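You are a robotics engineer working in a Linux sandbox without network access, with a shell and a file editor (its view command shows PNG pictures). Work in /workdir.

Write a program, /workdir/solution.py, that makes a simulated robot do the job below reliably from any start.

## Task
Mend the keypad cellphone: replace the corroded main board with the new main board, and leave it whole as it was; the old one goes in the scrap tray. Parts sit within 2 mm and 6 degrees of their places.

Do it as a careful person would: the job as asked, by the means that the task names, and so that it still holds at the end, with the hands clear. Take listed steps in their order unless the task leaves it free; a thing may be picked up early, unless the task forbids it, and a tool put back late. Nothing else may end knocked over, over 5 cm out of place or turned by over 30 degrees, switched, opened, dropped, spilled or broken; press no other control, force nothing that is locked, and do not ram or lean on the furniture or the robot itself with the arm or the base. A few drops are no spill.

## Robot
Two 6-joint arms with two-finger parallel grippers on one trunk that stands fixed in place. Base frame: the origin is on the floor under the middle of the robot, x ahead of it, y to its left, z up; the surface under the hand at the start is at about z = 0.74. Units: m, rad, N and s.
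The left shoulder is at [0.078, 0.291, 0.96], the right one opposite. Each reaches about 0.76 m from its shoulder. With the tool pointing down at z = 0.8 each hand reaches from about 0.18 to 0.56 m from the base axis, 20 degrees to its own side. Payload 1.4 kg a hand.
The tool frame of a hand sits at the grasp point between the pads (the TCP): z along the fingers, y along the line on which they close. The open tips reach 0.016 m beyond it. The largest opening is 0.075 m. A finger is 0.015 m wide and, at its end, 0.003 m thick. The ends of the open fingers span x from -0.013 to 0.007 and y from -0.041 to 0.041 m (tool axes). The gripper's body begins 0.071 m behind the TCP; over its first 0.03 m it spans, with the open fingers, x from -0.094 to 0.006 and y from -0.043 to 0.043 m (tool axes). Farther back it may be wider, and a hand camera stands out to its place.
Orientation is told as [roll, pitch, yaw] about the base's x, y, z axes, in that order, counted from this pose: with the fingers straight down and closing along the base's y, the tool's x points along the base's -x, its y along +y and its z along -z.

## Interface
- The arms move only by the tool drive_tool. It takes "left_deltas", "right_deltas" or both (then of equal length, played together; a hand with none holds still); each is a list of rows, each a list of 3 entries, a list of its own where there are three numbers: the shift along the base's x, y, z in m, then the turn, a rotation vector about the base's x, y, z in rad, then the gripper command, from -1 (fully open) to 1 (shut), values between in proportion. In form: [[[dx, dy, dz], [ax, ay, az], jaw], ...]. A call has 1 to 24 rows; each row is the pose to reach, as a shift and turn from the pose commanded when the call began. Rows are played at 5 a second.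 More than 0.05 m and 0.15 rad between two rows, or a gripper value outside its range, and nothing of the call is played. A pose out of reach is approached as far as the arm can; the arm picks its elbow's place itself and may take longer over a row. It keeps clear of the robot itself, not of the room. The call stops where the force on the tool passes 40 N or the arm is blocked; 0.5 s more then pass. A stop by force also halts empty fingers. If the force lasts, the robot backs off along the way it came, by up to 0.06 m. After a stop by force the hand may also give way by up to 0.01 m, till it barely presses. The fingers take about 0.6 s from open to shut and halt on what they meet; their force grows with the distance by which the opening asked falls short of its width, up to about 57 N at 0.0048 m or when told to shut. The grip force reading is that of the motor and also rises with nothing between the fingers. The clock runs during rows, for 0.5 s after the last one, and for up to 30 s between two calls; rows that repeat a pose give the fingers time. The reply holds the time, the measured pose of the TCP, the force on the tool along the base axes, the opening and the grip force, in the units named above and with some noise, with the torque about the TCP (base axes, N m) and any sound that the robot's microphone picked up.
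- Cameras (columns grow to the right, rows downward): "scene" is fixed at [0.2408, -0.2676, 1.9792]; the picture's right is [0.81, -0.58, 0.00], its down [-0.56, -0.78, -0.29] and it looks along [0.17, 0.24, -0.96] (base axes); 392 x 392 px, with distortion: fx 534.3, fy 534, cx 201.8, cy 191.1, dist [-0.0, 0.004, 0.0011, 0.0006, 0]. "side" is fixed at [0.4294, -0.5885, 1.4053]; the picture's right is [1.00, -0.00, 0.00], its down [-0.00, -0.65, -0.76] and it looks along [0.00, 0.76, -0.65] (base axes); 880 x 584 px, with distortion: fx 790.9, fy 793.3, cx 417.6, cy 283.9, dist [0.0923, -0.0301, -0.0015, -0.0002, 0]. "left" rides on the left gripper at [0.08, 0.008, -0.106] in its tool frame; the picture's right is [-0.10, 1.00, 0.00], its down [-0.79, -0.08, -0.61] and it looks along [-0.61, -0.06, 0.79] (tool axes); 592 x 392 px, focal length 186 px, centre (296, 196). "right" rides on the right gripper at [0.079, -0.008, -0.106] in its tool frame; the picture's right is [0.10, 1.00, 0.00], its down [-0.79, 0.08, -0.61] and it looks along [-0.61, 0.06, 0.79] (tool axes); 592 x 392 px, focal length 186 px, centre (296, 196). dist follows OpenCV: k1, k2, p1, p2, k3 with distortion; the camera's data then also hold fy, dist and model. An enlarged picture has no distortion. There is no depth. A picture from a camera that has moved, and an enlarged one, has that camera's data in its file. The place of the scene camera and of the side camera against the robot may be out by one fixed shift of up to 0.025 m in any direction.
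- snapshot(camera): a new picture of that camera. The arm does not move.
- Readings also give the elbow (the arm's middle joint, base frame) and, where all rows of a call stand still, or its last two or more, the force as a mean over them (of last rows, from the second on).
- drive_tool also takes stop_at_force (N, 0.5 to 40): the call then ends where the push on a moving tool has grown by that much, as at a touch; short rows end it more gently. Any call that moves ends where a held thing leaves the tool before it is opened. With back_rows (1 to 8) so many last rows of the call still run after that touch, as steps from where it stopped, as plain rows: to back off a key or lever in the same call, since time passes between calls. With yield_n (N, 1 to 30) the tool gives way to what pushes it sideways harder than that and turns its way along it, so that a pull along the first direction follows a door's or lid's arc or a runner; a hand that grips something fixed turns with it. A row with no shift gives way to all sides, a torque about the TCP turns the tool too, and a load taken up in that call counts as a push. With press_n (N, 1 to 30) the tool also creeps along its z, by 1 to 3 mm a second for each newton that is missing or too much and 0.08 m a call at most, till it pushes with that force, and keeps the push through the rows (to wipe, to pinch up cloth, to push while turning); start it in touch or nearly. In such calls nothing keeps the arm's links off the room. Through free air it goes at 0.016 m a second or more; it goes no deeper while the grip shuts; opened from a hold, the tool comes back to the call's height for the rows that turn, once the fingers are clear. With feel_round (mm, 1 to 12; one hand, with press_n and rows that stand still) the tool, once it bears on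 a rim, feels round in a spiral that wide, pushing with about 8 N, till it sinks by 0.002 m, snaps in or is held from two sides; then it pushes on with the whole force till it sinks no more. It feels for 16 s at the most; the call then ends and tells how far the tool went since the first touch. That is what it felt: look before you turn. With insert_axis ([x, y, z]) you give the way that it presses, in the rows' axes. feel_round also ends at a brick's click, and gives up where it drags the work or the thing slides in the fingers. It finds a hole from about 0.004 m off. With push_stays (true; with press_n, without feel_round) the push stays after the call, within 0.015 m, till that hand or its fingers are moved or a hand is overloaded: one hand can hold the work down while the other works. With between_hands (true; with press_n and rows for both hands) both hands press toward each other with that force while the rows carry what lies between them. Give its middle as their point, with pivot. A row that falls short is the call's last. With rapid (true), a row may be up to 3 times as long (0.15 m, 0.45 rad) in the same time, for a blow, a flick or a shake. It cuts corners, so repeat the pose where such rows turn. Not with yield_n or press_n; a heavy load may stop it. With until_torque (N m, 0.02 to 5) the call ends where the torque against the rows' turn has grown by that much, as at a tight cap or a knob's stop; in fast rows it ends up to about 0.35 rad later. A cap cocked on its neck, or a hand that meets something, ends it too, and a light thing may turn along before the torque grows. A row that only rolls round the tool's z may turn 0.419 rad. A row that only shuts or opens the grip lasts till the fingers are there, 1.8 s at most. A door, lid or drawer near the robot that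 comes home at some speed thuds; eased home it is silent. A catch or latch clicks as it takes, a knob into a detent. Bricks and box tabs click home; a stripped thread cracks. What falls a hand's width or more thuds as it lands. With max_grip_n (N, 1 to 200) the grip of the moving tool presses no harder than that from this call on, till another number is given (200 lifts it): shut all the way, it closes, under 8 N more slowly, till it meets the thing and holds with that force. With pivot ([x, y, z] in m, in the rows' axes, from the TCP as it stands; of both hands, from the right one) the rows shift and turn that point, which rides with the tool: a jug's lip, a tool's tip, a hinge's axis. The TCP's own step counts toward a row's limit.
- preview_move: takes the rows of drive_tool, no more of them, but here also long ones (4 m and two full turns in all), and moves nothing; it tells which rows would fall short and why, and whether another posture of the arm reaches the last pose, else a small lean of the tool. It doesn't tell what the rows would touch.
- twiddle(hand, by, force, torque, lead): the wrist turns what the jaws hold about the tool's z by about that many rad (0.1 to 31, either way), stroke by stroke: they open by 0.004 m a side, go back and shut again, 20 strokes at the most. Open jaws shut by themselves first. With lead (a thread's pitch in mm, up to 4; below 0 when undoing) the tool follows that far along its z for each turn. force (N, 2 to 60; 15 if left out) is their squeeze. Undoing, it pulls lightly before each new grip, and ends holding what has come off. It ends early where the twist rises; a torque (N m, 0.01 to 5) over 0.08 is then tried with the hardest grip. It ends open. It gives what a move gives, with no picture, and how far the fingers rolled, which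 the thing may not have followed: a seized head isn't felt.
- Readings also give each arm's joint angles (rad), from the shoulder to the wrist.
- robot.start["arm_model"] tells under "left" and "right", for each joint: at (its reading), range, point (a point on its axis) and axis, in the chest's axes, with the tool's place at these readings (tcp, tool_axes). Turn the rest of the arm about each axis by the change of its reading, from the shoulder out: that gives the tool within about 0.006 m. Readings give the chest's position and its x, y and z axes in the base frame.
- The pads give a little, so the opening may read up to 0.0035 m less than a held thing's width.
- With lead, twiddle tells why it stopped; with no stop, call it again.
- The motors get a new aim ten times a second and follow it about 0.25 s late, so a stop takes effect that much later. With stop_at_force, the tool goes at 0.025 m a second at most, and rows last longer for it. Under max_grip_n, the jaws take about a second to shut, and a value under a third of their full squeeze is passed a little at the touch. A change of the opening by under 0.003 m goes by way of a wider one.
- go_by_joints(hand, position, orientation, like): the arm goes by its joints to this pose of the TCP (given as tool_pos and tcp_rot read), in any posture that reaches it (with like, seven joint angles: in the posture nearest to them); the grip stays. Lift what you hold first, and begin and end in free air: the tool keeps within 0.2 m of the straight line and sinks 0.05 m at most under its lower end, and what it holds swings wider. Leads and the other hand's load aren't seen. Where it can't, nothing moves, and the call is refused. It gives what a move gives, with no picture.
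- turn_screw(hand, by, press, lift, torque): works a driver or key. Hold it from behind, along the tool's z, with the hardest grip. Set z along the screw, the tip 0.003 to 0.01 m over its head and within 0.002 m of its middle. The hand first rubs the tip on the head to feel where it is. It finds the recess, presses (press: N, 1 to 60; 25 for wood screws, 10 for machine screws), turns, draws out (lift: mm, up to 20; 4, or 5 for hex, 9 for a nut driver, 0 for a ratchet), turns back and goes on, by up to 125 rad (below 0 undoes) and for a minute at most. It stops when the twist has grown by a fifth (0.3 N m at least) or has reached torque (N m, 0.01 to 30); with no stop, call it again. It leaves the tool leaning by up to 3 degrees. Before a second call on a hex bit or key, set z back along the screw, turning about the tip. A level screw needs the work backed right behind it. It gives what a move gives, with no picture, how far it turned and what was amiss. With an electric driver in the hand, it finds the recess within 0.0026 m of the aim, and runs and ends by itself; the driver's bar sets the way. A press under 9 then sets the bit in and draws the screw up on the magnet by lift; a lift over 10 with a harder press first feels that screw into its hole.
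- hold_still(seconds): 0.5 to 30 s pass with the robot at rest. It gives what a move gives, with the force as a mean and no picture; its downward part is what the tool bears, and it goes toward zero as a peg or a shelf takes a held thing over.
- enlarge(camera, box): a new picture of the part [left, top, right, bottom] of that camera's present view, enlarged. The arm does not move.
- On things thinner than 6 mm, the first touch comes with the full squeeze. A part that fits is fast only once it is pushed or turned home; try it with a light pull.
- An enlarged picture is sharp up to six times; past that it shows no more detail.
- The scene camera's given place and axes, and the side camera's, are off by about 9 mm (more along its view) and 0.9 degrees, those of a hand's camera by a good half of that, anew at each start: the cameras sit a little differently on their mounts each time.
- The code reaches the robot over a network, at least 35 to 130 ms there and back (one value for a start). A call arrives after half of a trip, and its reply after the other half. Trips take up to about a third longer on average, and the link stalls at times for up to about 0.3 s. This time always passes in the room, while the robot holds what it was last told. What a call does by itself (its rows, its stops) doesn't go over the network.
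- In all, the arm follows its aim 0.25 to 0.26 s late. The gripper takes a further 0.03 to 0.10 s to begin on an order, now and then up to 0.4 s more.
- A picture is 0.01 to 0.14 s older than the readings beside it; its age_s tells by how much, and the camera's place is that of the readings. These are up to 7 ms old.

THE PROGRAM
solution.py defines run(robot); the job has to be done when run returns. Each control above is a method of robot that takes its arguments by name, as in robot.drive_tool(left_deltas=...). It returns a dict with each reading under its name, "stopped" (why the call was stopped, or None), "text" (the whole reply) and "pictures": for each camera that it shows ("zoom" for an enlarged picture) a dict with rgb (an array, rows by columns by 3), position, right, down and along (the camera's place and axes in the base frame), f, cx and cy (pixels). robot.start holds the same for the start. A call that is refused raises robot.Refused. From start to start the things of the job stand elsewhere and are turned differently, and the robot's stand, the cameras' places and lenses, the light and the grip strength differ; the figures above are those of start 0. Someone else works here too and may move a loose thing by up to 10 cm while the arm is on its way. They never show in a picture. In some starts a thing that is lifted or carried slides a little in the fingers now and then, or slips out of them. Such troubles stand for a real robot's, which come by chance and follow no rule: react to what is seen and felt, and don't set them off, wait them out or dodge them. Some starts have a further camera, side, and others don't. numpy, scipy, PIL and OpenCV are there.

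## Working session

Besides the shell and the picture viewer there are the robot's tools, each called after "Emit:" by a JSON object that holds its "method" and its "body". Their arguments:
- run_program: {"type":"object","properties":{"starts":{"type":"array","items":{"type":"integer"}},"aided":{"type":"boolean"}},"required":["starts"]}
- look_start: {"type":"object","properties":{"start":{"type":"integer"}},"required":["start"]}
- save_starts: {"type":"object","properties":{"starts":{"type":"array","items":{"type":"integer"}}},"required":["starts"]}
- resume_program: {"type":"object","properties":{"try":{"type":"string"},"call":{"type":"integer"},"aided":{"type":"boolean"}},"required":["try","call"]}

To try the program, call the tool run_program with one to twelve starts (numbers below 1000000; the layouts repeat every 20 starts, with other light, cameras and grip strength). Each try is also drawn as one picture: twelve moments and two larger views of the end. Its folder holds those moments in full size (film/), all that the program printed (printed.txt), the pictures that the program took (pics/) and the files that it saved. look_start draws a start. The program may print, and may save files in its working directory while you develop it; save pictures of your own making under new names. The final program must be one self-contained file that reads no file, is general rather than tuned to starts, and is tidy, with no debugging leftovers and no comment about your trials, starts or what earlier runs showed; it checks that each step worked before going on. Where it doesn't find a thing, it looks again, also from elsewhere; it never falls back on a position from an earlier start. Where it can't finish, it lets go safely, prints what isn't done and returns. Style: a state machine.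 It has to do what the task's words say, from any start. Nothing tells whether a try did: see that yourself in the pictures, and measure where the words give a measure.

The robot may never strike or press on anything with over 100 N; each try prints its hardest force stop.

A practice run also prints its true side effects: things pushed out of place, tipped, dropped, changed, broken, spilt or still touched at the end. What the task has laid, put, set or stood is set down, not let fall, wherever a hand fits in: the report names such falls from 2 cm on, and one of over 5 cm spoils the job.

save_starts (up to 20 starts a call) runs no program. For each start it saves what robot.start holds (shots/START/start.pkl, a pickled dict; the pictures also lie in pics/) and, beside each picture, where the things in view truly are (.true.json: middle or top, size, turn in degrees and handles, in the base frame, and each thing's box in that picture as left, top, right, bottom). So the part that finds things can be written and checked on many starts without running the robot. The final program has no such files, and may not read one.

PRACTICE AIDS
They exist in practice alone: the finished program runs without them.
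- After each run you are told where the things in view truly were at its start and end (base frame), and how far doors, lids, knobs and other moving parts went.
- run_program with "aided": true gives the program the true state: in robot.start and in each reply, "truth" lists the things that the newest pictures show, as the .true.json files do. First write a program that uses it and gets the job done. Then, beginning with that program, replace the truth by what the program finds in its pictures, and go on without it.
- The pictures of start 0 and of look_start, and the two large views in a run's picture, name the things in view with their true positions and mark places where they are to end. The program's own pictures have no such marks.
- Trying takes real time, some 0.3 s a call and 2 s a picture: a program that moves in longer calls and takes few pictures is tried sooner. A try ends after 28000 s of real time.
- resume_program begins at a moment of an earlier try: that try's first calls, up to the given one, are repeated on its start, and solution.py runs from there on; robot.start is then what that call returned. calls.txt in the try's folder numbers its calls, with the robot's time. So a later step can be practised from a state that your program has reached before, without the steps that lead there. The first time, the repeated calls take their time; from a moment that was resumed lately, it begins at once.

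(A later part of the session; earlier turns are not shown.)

```bash
cd /workdir/dev; cat p6_task.py
```

```text
# ---------------------------------------------------------------- the job

WAITING_SPOTS = [shift(-110, 0, 7), shift(-190, 5), shift(-265, 5), shift(-190, -80), shift(135, 0, 7)]
SMALL_SPOTS = [shift(-85, -110), shift(-140, -110), shift(0, -120), shift(85, -110)]


def grasp_pose(part, yaw, pitch):
    """The tool's pose in the part's frame, with the lowest corner of the fingertips at the handle's height."""
    pose = turn(Z, yaw) @ turn(Y, -pitch) @ DOWN
    tip = moved(pose, Hand.TIP)
    pose[:3, 3] = np.array(HANDLING[part].handle) - [*tip.mean(axis=0)[:2], tip[:, 2].min()]
    return pose


class Repair:
    """The state machine: each state is a method that returns the next state."""
    SETBACKS, ROUNDS = 16, 80

    def __init__(self, robot):
        self.robot, self.world = robot, World()
        self.hands = [Hand(robot, "left"), Hand(robot, "right")]
        self.hand = self.part = self.purpose = self.place = self.grasp = self.width = self.slack = None
        self.clicked, self.checked, self.unsure = set(), set(), []
        self.setbacks = self.rounds = self.drags = 0
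        self.deeper = dict.fromkeys(HANDLING, 0.0)

    def run(self):
        state = self.begin
        while state:
            try:
                state = state()
            except (Trouble, self.robot.Refused) as trouble:
                print(f"{state.__name__}: {trouble}")
                self.setbacks += 1
                state = None if state == self.give_up else self.recover

    # planning

    def hindrance(self, part, place):
        """The topmost loose part that lies on this one or on the place that it is to go to."""
        world, order = self.world, list(HANDLING)
        for other in order:
            if other in (part, OLD) or other in self.checked or other not in world.lying:
                continue
            higher = (world[other] - world[part])[2, 3] > (-3 if order.index(other) < order.index(part) else 3)
            if higher and overlap(part, world[part], other, world[other]):
                if part is not FRAME or other not in RIDERS:
                    return other
            elif place is not None and overlap(part, place, other, world[other], 3):
                return other
        return None

    def free_spots(self, part):
        """Places where a part can wait with room for the fingers; the rests are kept for flat parts."""
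        world = self.world
        spots = SMALL_SPOTS if part in RIDERS else [spot for spot in WAITING_SPOTS if part is not COVER or not spot[2, 3]]
        return [spot for spot in spots if not any(
            overlap(part, spot, other, world[other], 14) for other in world.lying if other is not part)]

    def places(self):
        """Where the part may go, the best place first."""
        if self.purpose == "clear":
            return self.free_spots(self.part)
        if self.purpose == "fit":
            return [self.world.seat(self.part)]
        tray = self.world[TRAY]
        return [tray @ turn(Z, 180 * (abs(heading(tray)) > 90)) @ shift(-10, -9, 4)]

    def room(self, hand, tool):
        """The arm's room at a pose of the tool; below 0 where the camera or the gripper would hit something."""
        camera, body = moved(tool, CAMERA_BODY), moved(tool, Hand.BODY)
        clear = camera[2] - 16 > self.world.top(camera, 25, self.part)
        return hand.room(tool) if clear and np.all(body[:, 1] < LEAFLET_FOOT + 0.3 * body[:, 2]) else -1.0

    def finger_room(self, tool, width):
        """How much wider than the part the fingers can open at this pose without landing on something else."""
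        for slack in (16, 9):
            tips = [moved(tool, [x, side * ((width + slack) / 2 + y), z]) for side in (1, -1)
                    for x, y, z in ((4.7, 0, 16), (-4.7, 0, 15), (4.7, 3, 15), (-4.7, 3, 15), (-14, 5, 3), (5, 5, 3))]
            if all(self.world.top(tip, 0.5, self.part) < tip[2] + 0.5 for tip in tips):
                return slack
        return 0

    def plan(self, places, gripping=True):
        """Choose the hand and grasp that serve the part at all these places with the fingers most upright."""
        part, options = self.part, []
        for yaw, width in HANDLING[part].widths.items():
            slack = self.finger_room(places[0] @ grasp_pose(part, yaw, 0), width) if gripping else 16
            options += [(abs(pitch) + 3 * (yaw != 90) + 16 - slack, hand, grasp_pose(part, yaw, pitch), width, slack)
                        for hand in self.hands for pitch in range(-18, 58, 3) if slack]
        lowest = np.inf
        for cost, hand, grasp, width, slack in sorted(options, key=lambda option: option[0]):
            room = np.inf if cost < lowest else -1
            for tool in [shift(z=lift) @ place @ grasp for place in places for lift in (0, 32)]:
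                room = min(room, self.room(hand, tool)) if room > 0.02 else room
            cost += max(0, 1 - room / 0.16) * (24 if cost < 20 else 6)
            if room > 0.02 and cost < lowest:
                self.hand, self.grasp, self.width, self.slack, lowest = hand, grasp, width, slack, cost
        return lowest < np.inf

    def plan_move(self):
        """Choose a place and a grasp. A part that lies too far round is first turned part of the way, and one that
        leaves no room for the fingers is first dragged into the open."""
        part, start = self.part, self.world[self.part]
        for self.place in self.places():
            if self.plan([start, self.place]):
                return
        self.purpose = "clear"
        for share in (0, 0.5):
            for spot in self.free_spots(part):
                self.place = spot @ turn(Z, share * heading(start))
                if misfit(part, start, self.place)[0] > 25 and self.plan([start, self.place]):
                    return
        self.purpose = "drag"
        if not self.plan([levelled(start)], gripping=False):
            raise Trouble(f"no hand reaches the {part.name}")

    # looking

    def acquaint(self, hand):
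        """Calibrate a hand's camera and find the holder with it, from well above the phone."""
        for aside, back in ((0, 40), (40, 70), (-40, 70), (0, 110)):
            self.overlook(hand, (aside, -back))
            if (hand.calibrated or hand.calibrate()) and self.world.register(hand, [hand.snapshot()], 55):
                for other in self.hands:
                    if not other.registered:
                        other.offset = hand.offset
                hand.registered = True
                return
        raise Trouble(f"the {hand.name} camera doesn't make out its fingers and the holder")

    def overlook(self, hand, point):
        """Take a hand high over a point, or as near to it as the arm allows; tells whether it can."""
        views = [shift(point[0], point[1] - back, 105) @ turn(Z, 90) @ turn(Y, -pitch) @ DOWN
                 for back in (0, 50, 100) for pitch in range(0, 45, 5)]
        view = next((view for view in views if hand.room(view) > 0.05), None)
        if view is not None:
            self.make_way(hand)
            hand.rise(SAFE_HEIGHT)
            hand.go(view, (10, 10, 5), 2)
        return view is not None

    def make_way(self, hand):
        for other in self.hands:
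            if other is not hand:
                other.park()

    def find(self, thing):
        """Locate a thing from where the hand is, then from higher up, then with the hand out of the way."""
        world, hand = self.world, self.hand
        middle = world[thing][:2, 3]
        if not hand.parked:
            fit = world.look(hand, thing, 12)
            if fit.good and fit.support > 0.7 or world.scan(hand, thing, middle):
                return True
        for spot in [middle] + ([world[FRAME][:2, 3]] if thing in RIDERS else []):
            if hand.registered and self.overlook(hand, spot - (0, 40)):
                world.register(hand, [hand.snapshot()], 12)
                if world.scan(hand, thing, spot):
                    return True
        hand.park()
        return any(world.scan(camera, thing, spot) for spot in (middle, (0, -20), (200, -20), (-200, -20))
                   for camera in world.overseers)

    def fitted(self):
        part = self.part
        return self.purpose == "fit" and self.world.in_seat(part) and (part in self.clicked or part not in LATCHING)

    def holding(self):
        return self.world.held is not None and abs(self.hand.opening - self.width) < 3.5

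    def check_hold(self):
        if not self.holding():
            raise Trouble(f"the {self.part.name} slipped out of the fingers")

    def watch_held(self):
        """Locate the held part, which may have slid in the fingers; only one that is to be fitted has to be seen."""
        self.check_hold()
        if not any(self.world.look(self.hand, self.part, radius).good for radius in (6, 16)) and self.purpose == "fit":
            raise Trouble(f"the {self.part.name} isn't seen in the fingers")

    def check_below(self):
        """Make sure that what the held part is to cover is still in its seat."""
        world = self.world
        for part in {FRAME: (NEW,), COVER: (FRAME, *RIDERS)}.get(self.part, ()):
            fit = world.glimpse(self.hand, [self.hand.close_up(part.corners(world[part], 10))], part, world[part], 5)
            if fit.seen > 30 and fit.support < 0.35:
                self.checked -= set(STACK[STACK.index(part):])
                raise Trouble(f"the {part.name} isn't in its seat")

    # moving

    def hoist(self):
        """Raise the held part straight up until all of it clears everything; tells whether it got there."""
        hand, world, part = self.hand, self.world, self.part
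        height = max(HANDLING[self.part].lift, world.top(world[part][:3, 3], 40, part) + 8)
        for _ in range(4):
            if part.corners(world[part])[:, 2].min() > height - 5:
                return True
            raised = levelled(world[part])
            raised[2, 3] = height
            hand.go(raised @ inv(world.grip), (5, 2.5, 2.5), 3, 5.0)
            self.watch_held()
        return False

    def over(self, place):
        """Carry the held part to over a place."""
        self.hand.go(shift(z=HANDLING[self.part].lift - place[2, 3]) @ place @ inv(self.world.grip), (4, 3, 2), 3, 18.0)

    def put_aside(self):
        """Set down what is held and take the hand up."""
        hand, world, part = self.hand, self.world, self.part
        if self.holding():
            hand.go(shift(z=max(0, HANDLING[self.part].lift - world[part][2, 3])) @ hand.pose, (5, 3, 3), 4, 5.0)
            spots = [spot for spot in self.free_spots(part) if self.room(hand, spot @ inv(world.grip)) > 0]
            if spots:
                self.over(min(spots, key=lambda spot: norm((spot - world[part])[:2, 3])))
            if self.holding():
                hand.touch_down(70)
        if world.held:
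            self.unsure.append(part)
            if self.holding():
                world.leave()
            else:
                world.lose()
        if not hand.parked:
            hand.set_jaw(max(hand.opening, self.width) + 12)
            hand.rise(SAFE_HEIGHT)

    # states

    def begin(self):
        for hand in self.hands:
            hand.park()
        fixed = [Camera(self.robot, name) for name in ("scene", "side") if name in self.robot.start["pictures"]]
        bench = None
        for camera in fixed + self.hands:
            found = find_phone(camera) if camera in fixed or bench is None else None
            if found:
                bench = found[0] if bench is None else bench
                if camera in fixed:
                    camera.eye = found[1]
                    self.world.overseers.append(camera)
        if bench is None:
            raise Trouble("the phone isn't seen")
        for hand in self.hands:
            hand.bench = bench
        for thing in (TRAY, NEW):
            any(self.world.scan(camera, thing, self.world[thing][:2, 3]) for camera in self.world.overseers)
        return self.decide

    def decide(self):
        """Choose the next part to move: whatever hinders the part that is due is cleared away first."""
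        self.rounds += 1
        self.part = next((part for part in (OLD, *STACK) if part not in self.checked), None)
        if self.part is None:
            return self.finish
        if self.rounds > self.ROUNDS:
            return self.give_up
        if self.unsure or self.part in self.world.missing:
            self.part = self.unsure.pop() if self.unsure else self.part
            return self.seek
        self.purpose = "scrap" if self.part is OLD else "fit"
        if self.part is OLD and self.world.in_tray(OLD):
            return self.inspect_tray
        hindrance = self.hindrance(self.part, self.places()[0])
        for _ in STACK:
            if hindrance:
                self.part, self.purpose, hindrance = hindrance, "clear", self.hindrance(hindrance, None)
        return self.approach

    def seek(self):
        """Find a part that has fallen. A rider that isn't found may be hidden in the frame, until it is due."""
        part, world = self.part, self.world
        if self.find(part):
            if part is FRAME and not self.hand.parked:
                self.unsure += world.muster(self.hand)
        elif part not in RIDERS or FRAME in self.checked:
            raise Trouble(f"the {part.name} isn't found")
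        return self.decide

    def approach(self):
        """Hover over the part and look at it; this also checks a part that has just been fitted."""
        part, world = self.part, self.world
        checking = self.fitted() and self.plan([world[part]], gripping=False)
        if not checking:
            self.plan_move()
        hand, before = self.hand, world[part]
        hover = shift(z=32) @ levelled(before) @ self.grasp
        self.make_way(hand)
        if not hand.registered:
            self.acquaint(hand)
        if not hand.near(hover, (20, 60, 12)):
            hand.rise(SAFE_HEIGHT)
            hand.go(shift(z=max(0, SAFE_HEIGHT - moved(hover, Hand.TIP)[:, 2].min())) @ hover, (8, 8, 4), 2)
        hand.go(hover)
        if not self.find(part):
            raise Trouble(f"the {part.name} isn't found")
        if max(map(abs, misfit(part, world[part], before))) > 12 or not hand.near(hover, (25, 25, 10)):
            return self.decide
        if part is FRAME:
            self.unsure += world.muster(hand)
        if self.fitted() or part is OLD and world.in_tray(OLD):
            self.checked |= {part, *filter(world.riding, RIDERS if part is FRAME else ())}
        if checking or self.unsure or part in self.checked or world.riding(part):
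            return self.decide
        return self.drag if self.purpose == "drag" else self.reach

    def drag(self):
        """Put the shut fingers on the part and draw it away from the phone or toward the robot."""
        hand, part, world = self.hand, self.part, self.world
        outward = np.sign(world[part][0, 3])
        way = 28 * np.array([(outward, 0), (0, -1), (outward, -0.7)][self.drags % 3])
        self.drags += 1
        hand.set_jaw(2)
        above = levelled(world[part]) @ self.grasp
        above[:3, 3] += moved(world[part], [*HANDLING[part].handle[:2], part.size[2] + 5]) - moved(above, Hand.TIP).mean(axis=0)
        hand.go(above, (2, 3, 2), 4, 6.0)
        hand.touch_down(20)
        hand.push(3)
        hand.drive(np.r_[hand.bench[:3, :2] @ way, 0, 0, 0], 4.0)
        hand.rise(hand.tip_height + 32)
        hand.set_jaw(75)
        world[part] = shift(*0.8 * way) @ world[part]
        self.unsure.append(part)
        return self.decide

    def reach(self):
        """Lower the open fingers round the part's handle, first to just over it."""
        hand, part, world = self.hand, self.part, self.world
        hand.set_jaw(self.width + self.slack)
        for height, within in ((part.size[2] + 3, (1.5, 2.5, 1.2)), (0, (1.5, 1.0, 1.2))):
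            grasp = shift(z=height - self.deeper[part]) @ self.grasp
            for _ in range(5):
                hand.go(world[part] @ grasp, within, 4, 6.0)
                if not world.look(hand, part).plausible:
                    raise Trouble(f"the {part.name} is lost from sight")
                if hand.near(world[part] @ grasp, np.array(within) * 1.5):
                    break
            else:
                raise Trouble(f"the fingers don't get round the {part.name}")
        return self.grip

    def grip(self):
        hand, part, world = self.hand, self.part, self.world
        hand.push(2 if part in (OLD, NEW) else -2)
        hand.set_jaw(0, max_grip_n=30)
        if abs(hand.opening - self.width) > 2.5:
            self.deeper[part] += 1.5 * np.sign(self.width - hand.opening)
            raise Trouble(f"the fingers closed to {hand.opening:.0f} mm on the {part.name}")
        world.look(hand, part)
        if part in LATCHING and moved(inv(world[part]) @ hand.pose, Hand.TIP)[:, 2].min() < 0.5:
            self.deeper[part] -= 1
            raise Trouble(f"the fingers are too deep on the {part.name}")
        world.take(hand, part)
        self.clicked.discard(part)
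        return self.carry

    def carry(self):
        """Take the part over its place; the height is checked again just before it comes over the phone."""
        world, part = self.world, self.part
        if not self.hoist():
            raise Trouble(f"the {part.name} doesn't come up")
        side = world[part][0, 3]
        if self.purpose == "fit" and abs(side) > 90:
            self.over(shift(np.sign(side) * 68) @ self.place)
            self.watch_held()
            self.hoist()
            self.check_below()
        for _ in range(3):
            self.over(self.place)
            self.watch_held()
            if self.purpose != "scrap":
                return self.fit if self.purpose == "fit" else self.set_down
            if not any(world.scan(camera, TRAY, world[TRAY][:2, 3]) for camera in [self.hand] + world.overseers):
                break
            self.place = self.places()[0]
            if norm((self.place - world[part])[:2, 3]) < 20:
                return self.set_down
        raise Trouble("the scrap tray isn't under the hand")

    def set_down(self):
        hand, world = self.hand, self.world
        self.over(self.place)
        hand.go(shift(z=9) @ self.place @ inv(world.grip), (3, 3, 1.5), 3, 8.0)
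        self.check_hold()
        if not hand.touch_down(25):
            raise Trouble(f"the {self.part.name} meets no ground")
        return self.release

    def fit(self):
        """Lower the part by sight while it is over its seat, and rub round where it catches on a rim."""
        hand, part, world = self.hand, self.part, self.world
        seat, guide, play = self.place, *HANDLING[part][1:3]
        hand.lag, hand.sounds = np.zeros(6), ""
        last, wiggles = np.eye(4), 0
        for _ in range(26):
            pose = world[part]
            beside, lowest, highest = misfit(part, pose, seat)
            height = pose[2, 3] - seat[2, 3]
            if beside < 1.5 and highest < 3.0:
                return self.press
            if lowest > guide + 1.5:
                hand.lag = np.zeros(6)
            if beside > play + 2.5 and lowest < guide + 0.5:
                hand.push(lowest - guide - 6)
            elif hand.lag[2] < -6.5 and beside < play + 0.8 and wiggles < 5:
                wiggles += 1
                hand.wiggle(1.6 + 0.5 * wiggles)
            else:
                free = beside < play or height < guide - 3 or abs(height - guide) < 1.2 and beside < play + 0.8
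                sink = min(height + 1, 3.5) if free else np.clip(0.6 * (lowest - guide - 2.5), 0, 5)
                sink = min(sink, (8 if beside < play + 0.8 else 3) + hand.lag[2])
                gain = 1.4 if norm((pose - last)[:2, 3]) < 0.35 and beside < 2.5 else 0.8
                hand.step(shift(z=height - sink / gain) @ seat @ inv(world.grip), gain)
            last = pose
            self.watch_held()
        raise Trouble(f"the {part.name} doesn't go into its seat")

    def press(self):
        hand, part = self.hand, self.part
        for depth in (16, 28) if part in LATCHING else (8,):
            hand.press(depth)
            if "snap" in hand.sounds or "click" in hand.sounds:
                self.clicked.add(part)
                break
        else:
            self.deeper[part] -= 0.7 * (part in LATCHING)
        self.world[part] = self.place
        return self.release

    def release(self):
        hand = self.hand
        self.world.leave()
        hand.sounds = ""
        hand.set_jaw(self.width + 12)
        hand.rise(hand.tip_height + 28)
        if "pop" in hand.sounds:
            self.clicked.discard(self.part)
        if self.part is FRAME:
            self.unsure += self.world.missing
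        return self.decide

    def inspect_tray(self):
        """See that the corroded board lies in the tray, with one camera for both."""
        world, hand = self.world, self.hand
        if world.overseers:
            hand.park()
        for camera in world.overseers + [hand]:
            if camera is hand:
                self.overlook(hand, world[TRAY][:2, 3] - (0, 30))
            if all(world.scan(camera, thing, world[TRAY][:2, 3]) for thing in (TRAY, OLD)):
                if world.in_tray(OLD):
                    self.checked.add(OLD)
                return self.decide
        self.unsure.append(OLD)
        raise Trouble("the corroded board isn't seen in the tray")

    def recover(self):
        """After a setback: put down what is held, get clear, and go on from what is where."""
        if self.setbacks > self.SETBACKS:
            return self.give_up
        if self.hand is None:
            return self.begin
        self.put_aside()
        self.unsure = list(self.world.missing) + self.unsure
        return self.decide

    def finish(self):
        """Take the hands away, and look once more into the tray."""
        world = self.world
        for hand in self.hands:
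            hand.park()
        for camera in world.overseers:
            if all(world.scan(camera, thing, world[TRAY][:2, 3]) for thing in (TRAY, OLD)) and not world.in_tray(OLD):
                self.checked.discard(OLD)
                return self.decide
        print("The phone has its new main board and is closed; the corroded board is in the scrap tray.")
        return None

    def give_up(self):
        print("Not done:", ", ".join(f"{part.name} not in place" for part in (OLD, *STACK) if part not in self.checked))
        if self.hand:
            self.put_aside()
            self.hand.park()


def run(robot):
    Repair(robot).run()
```

```bash
cd /workdir/dev; cat p5_world.py; cat p4_arm.py
```

```text
# ---------------------------------------------------------------- what is where

# seat: the part's pose in the phone, or in the frame for a rider; guide: the height over the seat at which it meets
# the part below; play: how far off it still goes in; lift: the height at which it is carried; handle: where the
# fingertips go; widths: the width of the grip for each yaw of the hand.
Handling = namedtuple("Handling", "seat guide play lift handle widths")
BOARD_HANDLING = Handling(shift(-0.2, 0.4, 24), 5.0, 1.3, 40, (0, 18, 2.0), {90: 26, 0: 20, -90: 26, 180: 20})
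HANDLING = {
    COVER: Handling(shift(0, -0.2, 24.1), 11.5, 1.0, 46, (0, 0, 4.5), {90: 54, -90: 54}),
    SPEAKER: Handling(shift(0, 45, 2.7), 4.0, 0.8, 44, (0, 0, 4.5), {90: 22, 0: 16, -90: 22, 180: 16}),
    BATTERY: Handling(shift(0, -23.2, 2.7), 4.0, 0.8, 44, (0, 0, 2.5), {90: 34, -90: 34}),
    FRAME: Handling(shift(0, 0.5, 24.6), 7.0, 0.8, 41, (0, 16, 2.6), {90: 47, -90: 47}),
    NEW: BOARD_HANDLING,
    OLD: BOARD_HANDLING,
}
RIDERS = (BATTERY, SPEAKER)
STACK = (NEW, FRAME, BATTERY, SPEAKER, COVER)
LATCHING = (FRAME, COVER)


def misfit(part, pose, seat):
    """How far a part's corners are beside their places at the most, and how far above them at the least and most."""
    corners = part.corners(np.eye(4))[::2]
    error = moved(inv(seat) @ pose, corners) - corners
    return np.abs(error[:, :2]).max(), error[:, 2].min(), error[:, 2].max()


def overlap(thing, pose, other, other_pose, margin=0.0):
    """Whether two things overlap as seen from above, the first with a margin round it."""
    outlines = [cv2.convexHull(corners[:, :2].astype(np.float32))
                for corners in (thing.corners(pose, margin), other.corners(other_pose))]
    return cv2.intersectConvexConvex(*outlines)[0] > 5


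def find_phone(camera):
    """The holder's pose in the base frame and the camera's pose beside it, from the orange cover; None if not seen."""
    picture = camera.snapshot()
    hue, saturation, value = cv2.split(cv2.cvtColor(np.clip(picture.rgb / 255, 0, 1), cv2.COLOR_RGB2HSV))
    orange = (hue > 10) & (hue < 42) & (saturation > 0.5) & (value > 0.2)
    _, _, stats, middles = cv2.connectedComponentsWithStats(orange.astype(np.uint8))
    blobs = []
    for area, middle in zip(stats[1:, cv2.CC_STAT_AREA], middles[1:]):
        ray = picture.pose[:3, :3] @ picture.rays(middle)
        depth = (TABLE_HEIGHT + 39 - picture.pose[2, 3]) / min(ray[2], -0.1)
        share = area * (depth / picture.f) ** 2 / (COVER.size[0] * COVER.size[1])
        if 0.25 < share < 3:
            blobs.append((abs(np.log(share)), middle, depth, picture.pose[:3, 3] + depth * ray))
    for _, middle, depth, point in sorted(blobs, key=lambda blob: blob[0])[:4]:
        close = camera.enlarge(middle + np.array([[-1, -1], [1, 1]]) * 120 * picture.f / depth)
        guess = inv(picture.pose) @ shift(*point - 15 * Z)
        cover = locate([close], COVER, [guess], Screen(camera.fingers()), (20, 20, 20, 2, 2, 20), 35, 180, 2.0, 6)
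        screen = Screen(camera.fingers(), [(cover.pose, COVER)])
        holder = refine([close], BENCH, cover.pose @ inv(HANDLING[COVER].seat), screen, (3, 3, 3, 1, 1, 1))
        if cover.good and holder.plausible:
            pose = picture.pose @ holder.pose
            pose[:3, 3] += (pose[:3, 3] - picture.pose[:3, 3]) * (
                (TABLE_HEIGHT - pose[2, 3]) / (pose[2, 3] - picture.pose[2, 3]))
            return levelled(pose), inv(holder.pose)
    return None


class World:
    """Where the things are in the bench frame, whose origin is under the middle of the phone.

    The battery and the loudspeaker ride in their bays of the frame. One that has been shaken out lies on its own,
    or is missing, with only a guess at its place.
    """

    def __init__(self):
        self.lying = {BENCH: np.eye(4), TRAY: shift(255), NEW: shift(135, 0, 7)}
        self.lying.update({part: HANDLING[part].seat for part in (OLD, FRAME, COVER)})
        self.missing = {}
        self.held = self.hand = self.grip = None
        self.overseers = []

    def __getitem__(self, thing):
        if thing is self.held:
            return self.hand.pose @ self.grip
        return self.seat(thing) if self.riding(thing) else {**self.missing, **self.lying}[thing]

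    def __setitem__(self, thing, pose):
        self.missing.pop(thing, None)
        self.lying[thing] = shift(z=-pose[2, 3]) @ levelled(pose) if thing is TRAY else pose
        if thing is self.held:
            self.grip = inv(self.hand.pose) @ pose
        elif thing in RIDERS and self.in_seat(thing):
            del self.lying[thing]

    def riding(self, part):
        return part not in self.lying and part not in self.missing

    def model(self, thing):
        if thing is not FRAME:
            return thing
        return FRAME.carrying([(rider, HANDLING[rider].seat[:3, 3]) for rider in RIDERS if self.riding(rider)])

    def seat(self, part):
        """Where a part belongs; the frame has to pass over the can of the board below it."""
        seat = HANDLING[part].seat
        if part in RIDERS:
            seat = self[FRAME] @ seat
        if part is SPEAKER and not self.riding(part) and abs(heading(inv(seat) @ self[part])) > 90:
            seat = seat @ turn(Z, 180)
        if part is FRAME:
            seat = shift(*np.clip(self[NEW] - HANDLING[NEW].seat, -1, 1)[:2, 3]) @ seat
        return seat

    def in_seat(self, part):
        beside, _, above = misfit(part, self[part], self.seat(part))
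        return part not in self.missing and max(beside, above) < (2.1 if part is SPEAKER else 1.7)

    def in_tray(self, part):
        corners = part.corners(inv(self[TRAY]) @ self[part])[::2]
        return bool(np.all(np.abs(corners[:, :2]) < TRAY.size[:2] / 2) and np.ptp(corners[:, 2]) < 16)

    def take(self, hand, part):
        """The part is gripped; what lies loose on it may come along or stay behind."""
        self.lying[part] = self[part]
        self.held, self.hand, self.grip = part, hand, inv(hand.pose) @ self[part]
        for rider in RIDERS:
            if part is FRAME and rider in self.lying and overlap(part, self[part], rider, self[rider]):
                self.missing[rider] = self.lying.pop(rider)

    def leave(self):
        if self.held:
            self.lying[self.held], self.held = self[self.held], None

    def lose(self):
        """The held part has fallen onto what lies under it."""
        part, pose = self.held, levelled(self[self.held])
        pose[2, 3] = min(pose[2, 3], self.top(pose[:3, 3], 0, part))
        self.lying[part], self.held = pose, None

    def top(self, point, margin, but):
        """The height of the highest thing within a margin round a point."""
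        height = 0.0
        for thing in self.lying:
            local = moved(inv(self[thing]), point)
            for low, high in self.model(thing).boxes if thing is not but else ():
                if np.all((local > low - margin)[:2] & (local < high + margin)[:2]):
                    height = max(height, moved(self[thing], [*np.clip(local, low, high)[:2], high[2]])[2])
        return height

    def screen(self, camera, but):
        view = inv(camera.eye)
        return Screen(camera.fingers(),
                      [(view @ self[thing], self.model(thing)) for thing in self.lying if thing is not but])

    def register(self, hand, pictures, radius):
        """Correct the hand's pose by the holder as its camera sees it, trying other heights if the fit is poor."""
        view, screen = inv(hand.eye), self.screen(hand, BENCH)
        doubt = np.array([1, 1, 1, 0.3, 0.3, 0.3]) * min(radius, 12)
        fit = Fit(view)
        for lifts in ([0], [-1, 1, -2, 2]):
            if fit.support < 0.78:
                guesses = [view @ shift(z=lift * (2.5 + radius / 6)) for lift in lifts]
                other = locate(pictures, BENCH, guesses, screen, doubt, radius + 4, radius / 8, 1.5 + radius / 50)
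                fit = other if other.merit > fit.merit + 0.3 else fit
        if fit.good:
            hand.correct(inv(fit.pose))
        return fit.good

    def glimpse(self, camera, pictures, thing, pose, radius):
        """The best fit of a thing within a radius of a pose."""
        doubt = np.array([1, 1, 1, 0.8, 0.8, 0.8]) * min(radius, 5)
        return locate(pictures, self.model(thing), [inv(camera.eye) @ pose], self.screen(camera, thing), doubt,
                      radius, radius / 2)

    def sight(self, camera, pictures, thing, pose, radius):
        fit = self.glimpse(camera, pictures, thing, pose, radius)
        if fit.good:
            self[thing] = camera.eye @ fit.pose
        return fit

    def look(self, hand, thing, radius=6):
        """Locate the hand, where it has the holder in view, and a thing that should be about where it was."""
        area, distance = thing.corners(self[thing], radius), abs(self[thing][0, 3])
        if distance < 40 and thing not in RIDERS:
            pictures = [hand.close_up(np.vstack([area, BENCH.corners(np.eye(4), 3)]))]
        else:
            pictures = [hand.close_up(area)] + ([hand.snapshot()] if distance < 210 else [])
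        if distance < 210:
            self.register(hand, pictures[::-1], radius)
        return self.sight(hand, pictures, thing, self[thing], radius)

    def scan(self, camera, thing, middle):
        """Search for a thing at any heading and height round a point, then confirm it in a close-up."""
        view = inv(camera.eye)
        picture = camera.close_up(thing.corners(shift(*middle), 110))
        guesses = [view @ shift(*middle, height) for height in ((0,) if thing is TRAY else (3, 16, 29))]
        fit = locate([picture], self.model(thing), guesses, self.screen(camera, thing), (9, 9, 9, 9, 9, 9), 125, 180,
                     min(3.0, thing.size[0] / 15), 8, view @ self[thing])
        pose = camera.eye @ fit.pose
        return fit.count > 25 and self.sight(camera, [camera.close_up(thing.corners(pose, 20))], thing, pose, 8).good

    def muster(self, hand):
        """Check that the riders are still in their bays; tells those that aren't."""
        pictures = [hand.close_up(FRAME.corners(self[FRAME], 6))]
        gone = {rider: self[rider] for rider in filter(self.riding, RIDERS)
                if not self.glimpse(hand, pictures, rider, self[rider], 0.5).good}
        self.missing.update(gone)
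        return list(gone)

# ---------------------------------------------------------------- arms

class Trouble(Exception):
    """A step did not work."""


class Arm:
    """Kinematics of one arm in the base frame."""
    JOINTS = [0, 1, 3, 4, 5, 6]

    def __init__(self, start, side):
        model = start["arm_model"][side]
        chest = shift(*np.array(start["chest position"]) * 1000)
        chest[:3, :3] = np.array(start["chest axes"]).T
        self.rest = np.array(model["at"])[self.JOINTS]
        self.low, self.high = np.array(model["range"])[self.JOINTS].T
        self.points = moved(chest, np.array(model["point"])[self.JOINTS] * 1000)
        self.axes = np.array(model["axis"])[self.JOINTS] @ chest[:3, :3].T
        self.axes /= np.linalg.norm(self.axes, axis=1, keepdims=True)
        tool = shift(*np.array(model["tcp"]) * 1000)
        tool[:3, :3] = Rotation.from_matrix(np.array(model["tool_axes"]).T).as_matrix()
        self.tool = chest @ tool

    def forward(self, angles):
        """The tool's pose and its Jacobian."""
        chain, points, axes = np.eye(4), [], []
        for point, axis, angle in zip(self.points, self.axes, angles - self.rest):
            points.append(moved(chain, point))
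            axes.append(chain[:3, :3] @ axis)
            chain = chain @ shift(*point) @ spin(axis * angle) @ shift(*-point)
        pose = chain @ self.tool
        return pose, np.c_[np.cross(axes, pose[:3, 3] - np.array(points)), axes].T

    def room(self, pose):
        """How far in rad the joints stay from their ends and the elbow from straight; below 0 if out of reach."""
        angles, scale = self.rest.copy(), np.r_[1, 1, 1, 300, 300, 300]
        for _ in range(40):
            now, jacobian = self.forward(angles)
            error = gap(now, pose) * scale
            if norm(error) < 0.5:
                return float(min(*(angles - self.low), *(self.high - angles), (angles[2] - 0.4) / 3))
            jacobian = jacobian * scale[:, None]
            step = np.linalg.solve(jacobian.T @ jacobian + 100 * np.eye(6), jacobian.T @ error)
            angles = np.clip(angles + step / max(1, norm(step) / 0.4), self.low, self.high)
            angles[2] = max(angles[2], 0.3)
        return -1.0


def gap(now, goal):
    """Shift and rotation vector (rad) from one pose to another, along the axes that both are given in."""
    return np.r_[goal[:3, 3] - now[:3, 3], rotvec(goal @ inv(now))]


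class Camera:
    """A camera of the robot. Its eye is its pose in the bench frame, once that is known."""
    eye = None

    def __init__(self, robot, name):
        self.robot, self.name = robot, name
        self.wide = Picture(robot.start["pictures"][name])

    def fingers(self):
        return []

    def snapshot(self):
        return Picture(self.robot.snapshot(camera=self.name)["pictures"][self.name], self.wide.gains)

    def enlarge(self, pixels):
        """An enlarged picture that holds these pixels of the whole view."""
        size = np.array([self.wide.width, self.wide.height])
        pixels = np.clip(pixels, 0, size)
        half = size * np.clip(np.max(np.ptp(pixels, axis=0) / size), 1 / 6, 1) / 2
        middle = np.clip((pixels.min(axis=0) + pixels.max(axis=0)) / 2, half, size - half)
        box = [int(edge) for edge in np.r_[middle - half, middle + half]]
        return Picture(self.robot.enlarge(camera=self.name, box=box)["pictures"]["zoom"], self.wide.gains)

    def close_up(self, points):
        """An enlarged picture that holds these points of the bench frame."""
        return self.enlarge(self.wide.project(moved(inv(self.eye), points)))


class Hand(Camera):
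    """One hand with its camera. Poses are those of the tool in the bench frame, as corrected by the camera."""
    TIP = np.array([[4.7, 0, 16], [-4.7, 0, 14.9]])
    FINGER = np.array([[8, -1.5, 18], [8, 5, 18], [-7, -1.5, 17], [-18, -1.5, 2], [8, 10, -11], [-50, -1.5, -50],
                       [15, -1.5, -60], [15, 32, -60]])
    BODY = np.array([[x, y, z] for x in (10, -95) for y in (-75, 75) for z in (-58, -105)])

    def __init__(self, robot, name):
        super().__init__(robot, name)
        self.reply, self.arm = robot.start, Arm(robot.start, name)
        self.home = shift(230, 330 if name == "left" else -330, 990) @ DOWN
        self.mount = inv(self.reading()) @ self.wide.pose
        self.bench, self.offset, self.lean = np.eye(4), np.zeros(3), np.eye(4)
        self.lag, self.jaw, self.sounds = np.zeros(6), -1.0, ""
        self.calibrated = self.registered = self.parked = False

    def reading(self):
        pose = shift(*np.array(self.reply[self.name + "_tool_pos"]) * 1000)
        pose[:3, :3] = Rotation.from_euler("xyz", self.reply[self.name + "_tcp_rot"]).as_matrix()
        return pose @ DOWN

    @property
    def opening(self):
        return self.reply[self.name + "_grip_width"] * 1000

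    @property
    def pose(self):
        read = inv(self.bench) @ self.reading()
        pose = self.lean @ read
        pose[:3, 3] = read[:3, 3] + self.offset
        return pose

    @property
    def eye(self):
        return self.pose @ self.mount

    @property
    def tip_height(self):
        return moved(self.pose, self.TIP)[:, 2].min()

    def as_read(self, pose):
        """What the readings will say when the tool is at this pose."""
        read = inv(self.lean) @ pose
        read[:3, 3] = pose[:3, 3] - self.offset
        return self.bench @ read

    def correct(self, eye):
        """Take this as the camera's true pose."""
        pose, read = eye @ inv(self.mount), inv(self.bench) @ self.reading()
        self.offset = pose[:3, 3] - read[:3, 3]
        self.lean = spin(rotvec(pose @ inv(read)))

    def room(self, pose):
        return self.arm.room(self.as_read(pose))

    def play(self, changes, **options):
        """Play shifts and turns in base axes from the commanded pose; tells whether they ran to their end."""
        before = self.reading()
        rows = [[(change[:3] / 1000).tolist(), change[3:].tolist(), self.jaw] for change in changes]
        self.reply = self.robot.drive_tool(**{self.name + "_deltas": rows}, **options)
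        self.sounds += " ".join(line for line in self.reply["text"].splitlines() if line.startswith("heard"))
        self.lag = np.zeros(6) if self.reply["stopped"] else self.lag + changes[-1] - gap(before, self.reading())
        return not self.reply["stopped"]

    def drive(self, change, stride=25.0):
        """Move the commanded pose by a shift and turn in base axes."""
        count = max(1, norm(change[:3]) / stride, norm(change[3:]) / 0.1)
        calls = int(np.ceil(count / 24))
        count = int(np.ceil(count / calls))
        return all(self.play(np.outer(np.arange(1, count + 1) / (count * calls), change)) for _ in range(calls))

    def step(self, goal, gain=1.0, stride=25.0):
        self.parked = False
        return self.drive(gain * gap(self.reading(), self.as_read(goal)), stride)

    def near(self, goal, within):
        """Whether the tool is this near to a pose across the bench, in height and in degrees."""
        error = gap(self.pose, goal)
        return bool(np.all(np.array([norm(error[:2]), abs(error[2]), np.degrees(norm(error[3:]))]) < within))

    def go(self, goal, within=(4, 3, 2), tries=5, stride=25.0):
        """The soft arm stops short, so what is left is commanded again until the tool is near enough."""
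        for attempt in range(tries):
            if self.near(goal, within) or not self.step(goal, 0.75 if attempt else 1.0, stride):
                break
        return self.near(goal, within)

    def push(self, depth):
        """Move the commanded pose straight down; the soft arm then presses on what stops it."""
        return self.drive(np.r_[0, 0, -depth, 0, 0, 0], 3.0)

    def press(self, depth):
        """Push down by so much and take the push back."""
        way = np.linspace(0, depth, 9)[1:]
        return self.play(np.outer(np.r_[way, depth, depth, depth, way[-2::-2], 0], [0, 0, -1, 0, 0, 0]))

    def wiggle(self, radius):
        """Rub round in a widening spiral and come back to the middle."""
        angles = np.linspace(0, 5 * np.pi, 21)[1:]
        spiral = np.zeros((21, 6))
        spiral[:20, :2] = np.c_[np.cos(angles), np.sin(angles)] * np.linspace(radius / 2, radius, 20)[:, None]
        return self.play(spiral)

    def touch_down(self, limit):
        """Sink until the hand no longer follows; tells whether it met something within the limit."""
        start = self.pose[2, 3]
        self.push(4)
        self.lag = np.zeros(6)
        while start - self.pose[2, 3] < limit:
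            if not self.push(3) or self.lag[2] < -6.5:
                self.push(self.lag[2] / 2)
                return True
        return False

    def set_jaw(self, opening, **options):
        self.jaw = float(np.clip(1 - opening / 37.5, -1, 1))
        self.play(np.zeros((1, 6)), **options)

    def rise(self, height):
        """Go straight up until the fingertips are at least this high."""
        if self.tip_height < height - 4:
            self.go(shift(z=height - self.tip_height) @ self.pose, (8, 4, 4), 4, 12.0)

    def park(self):
        if not self.parked:
            self.rise(SAFE_HEIGHT)
            self.drive(gap(self.reading(), self.home))
            self.parked = True

    def fingers(self):
        """Convex hulls of the gripper in the camera's frame."""
        hulls = [(self.FINGER + [0, self.opening / 2, 0]) * [1, side, 1] for side in (1, -1)] + [self.BODY]
        return [moved(inv(self.mount), hull) for hull in hulls]

    def calibrate(self):
        """Find where the camera really sits, from the open fingertips in its picture."""
        self.set_jaw(75)
        model, guess = finger_model(self.opening), inv(self.mount)
        tips = [[x, y, z] for x in (-20, 15) for y in (-58, 58) for z in (-20, 30)]
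        fit = find_fingers(self.enlarge(self.wide.project(moved(guess, tips))), model, guess)
        if fit.support > 0.75 and fit.count > 70:
            self.mount, self.calibrated = inv(fit.pose), True
        return self.calibrated


def find_fingers(picture, model, guess):
    """Try the fingers' outline at all likely places of the camera and refine the best."""
    smooth = cv2.GaussianBlur(picture.rgb.mean(axis=2), (0, 0), 4)
    slopes = np.dstack(np.gradient(smooth, axis=(1, 0))) / (smooth[..., None] + 25)
    _, points, tangents, across = outline_of(model, guess, Screen())
    normal = directions(picture, points, tangents, across)[2]
    side, depth = np.arange(-14, 14.1, 1.0), np.arange(-27, 27.1, 3.0)
    shifts = np.stack(np.meshgrid(side, side, depth), axis=-1).reshape(-1, 3)
    match = np.sum(picture.sample(picture.project(points + shifts[:, None]), slopes) * normal, axis=2)
    best = shifts[np.argsort(-np.clip(match, -0.01, 0.03).sum(axis=1))[:4]]
    fits = [refine([picture], model, shift(*offset) @ guess, Screen(), (9, 9, 9, 0.2, 0.2, 0.2), (2, 1, 0.6))
            for offset in best]
    return max(fits, key=lambda fit: fit.count)
```

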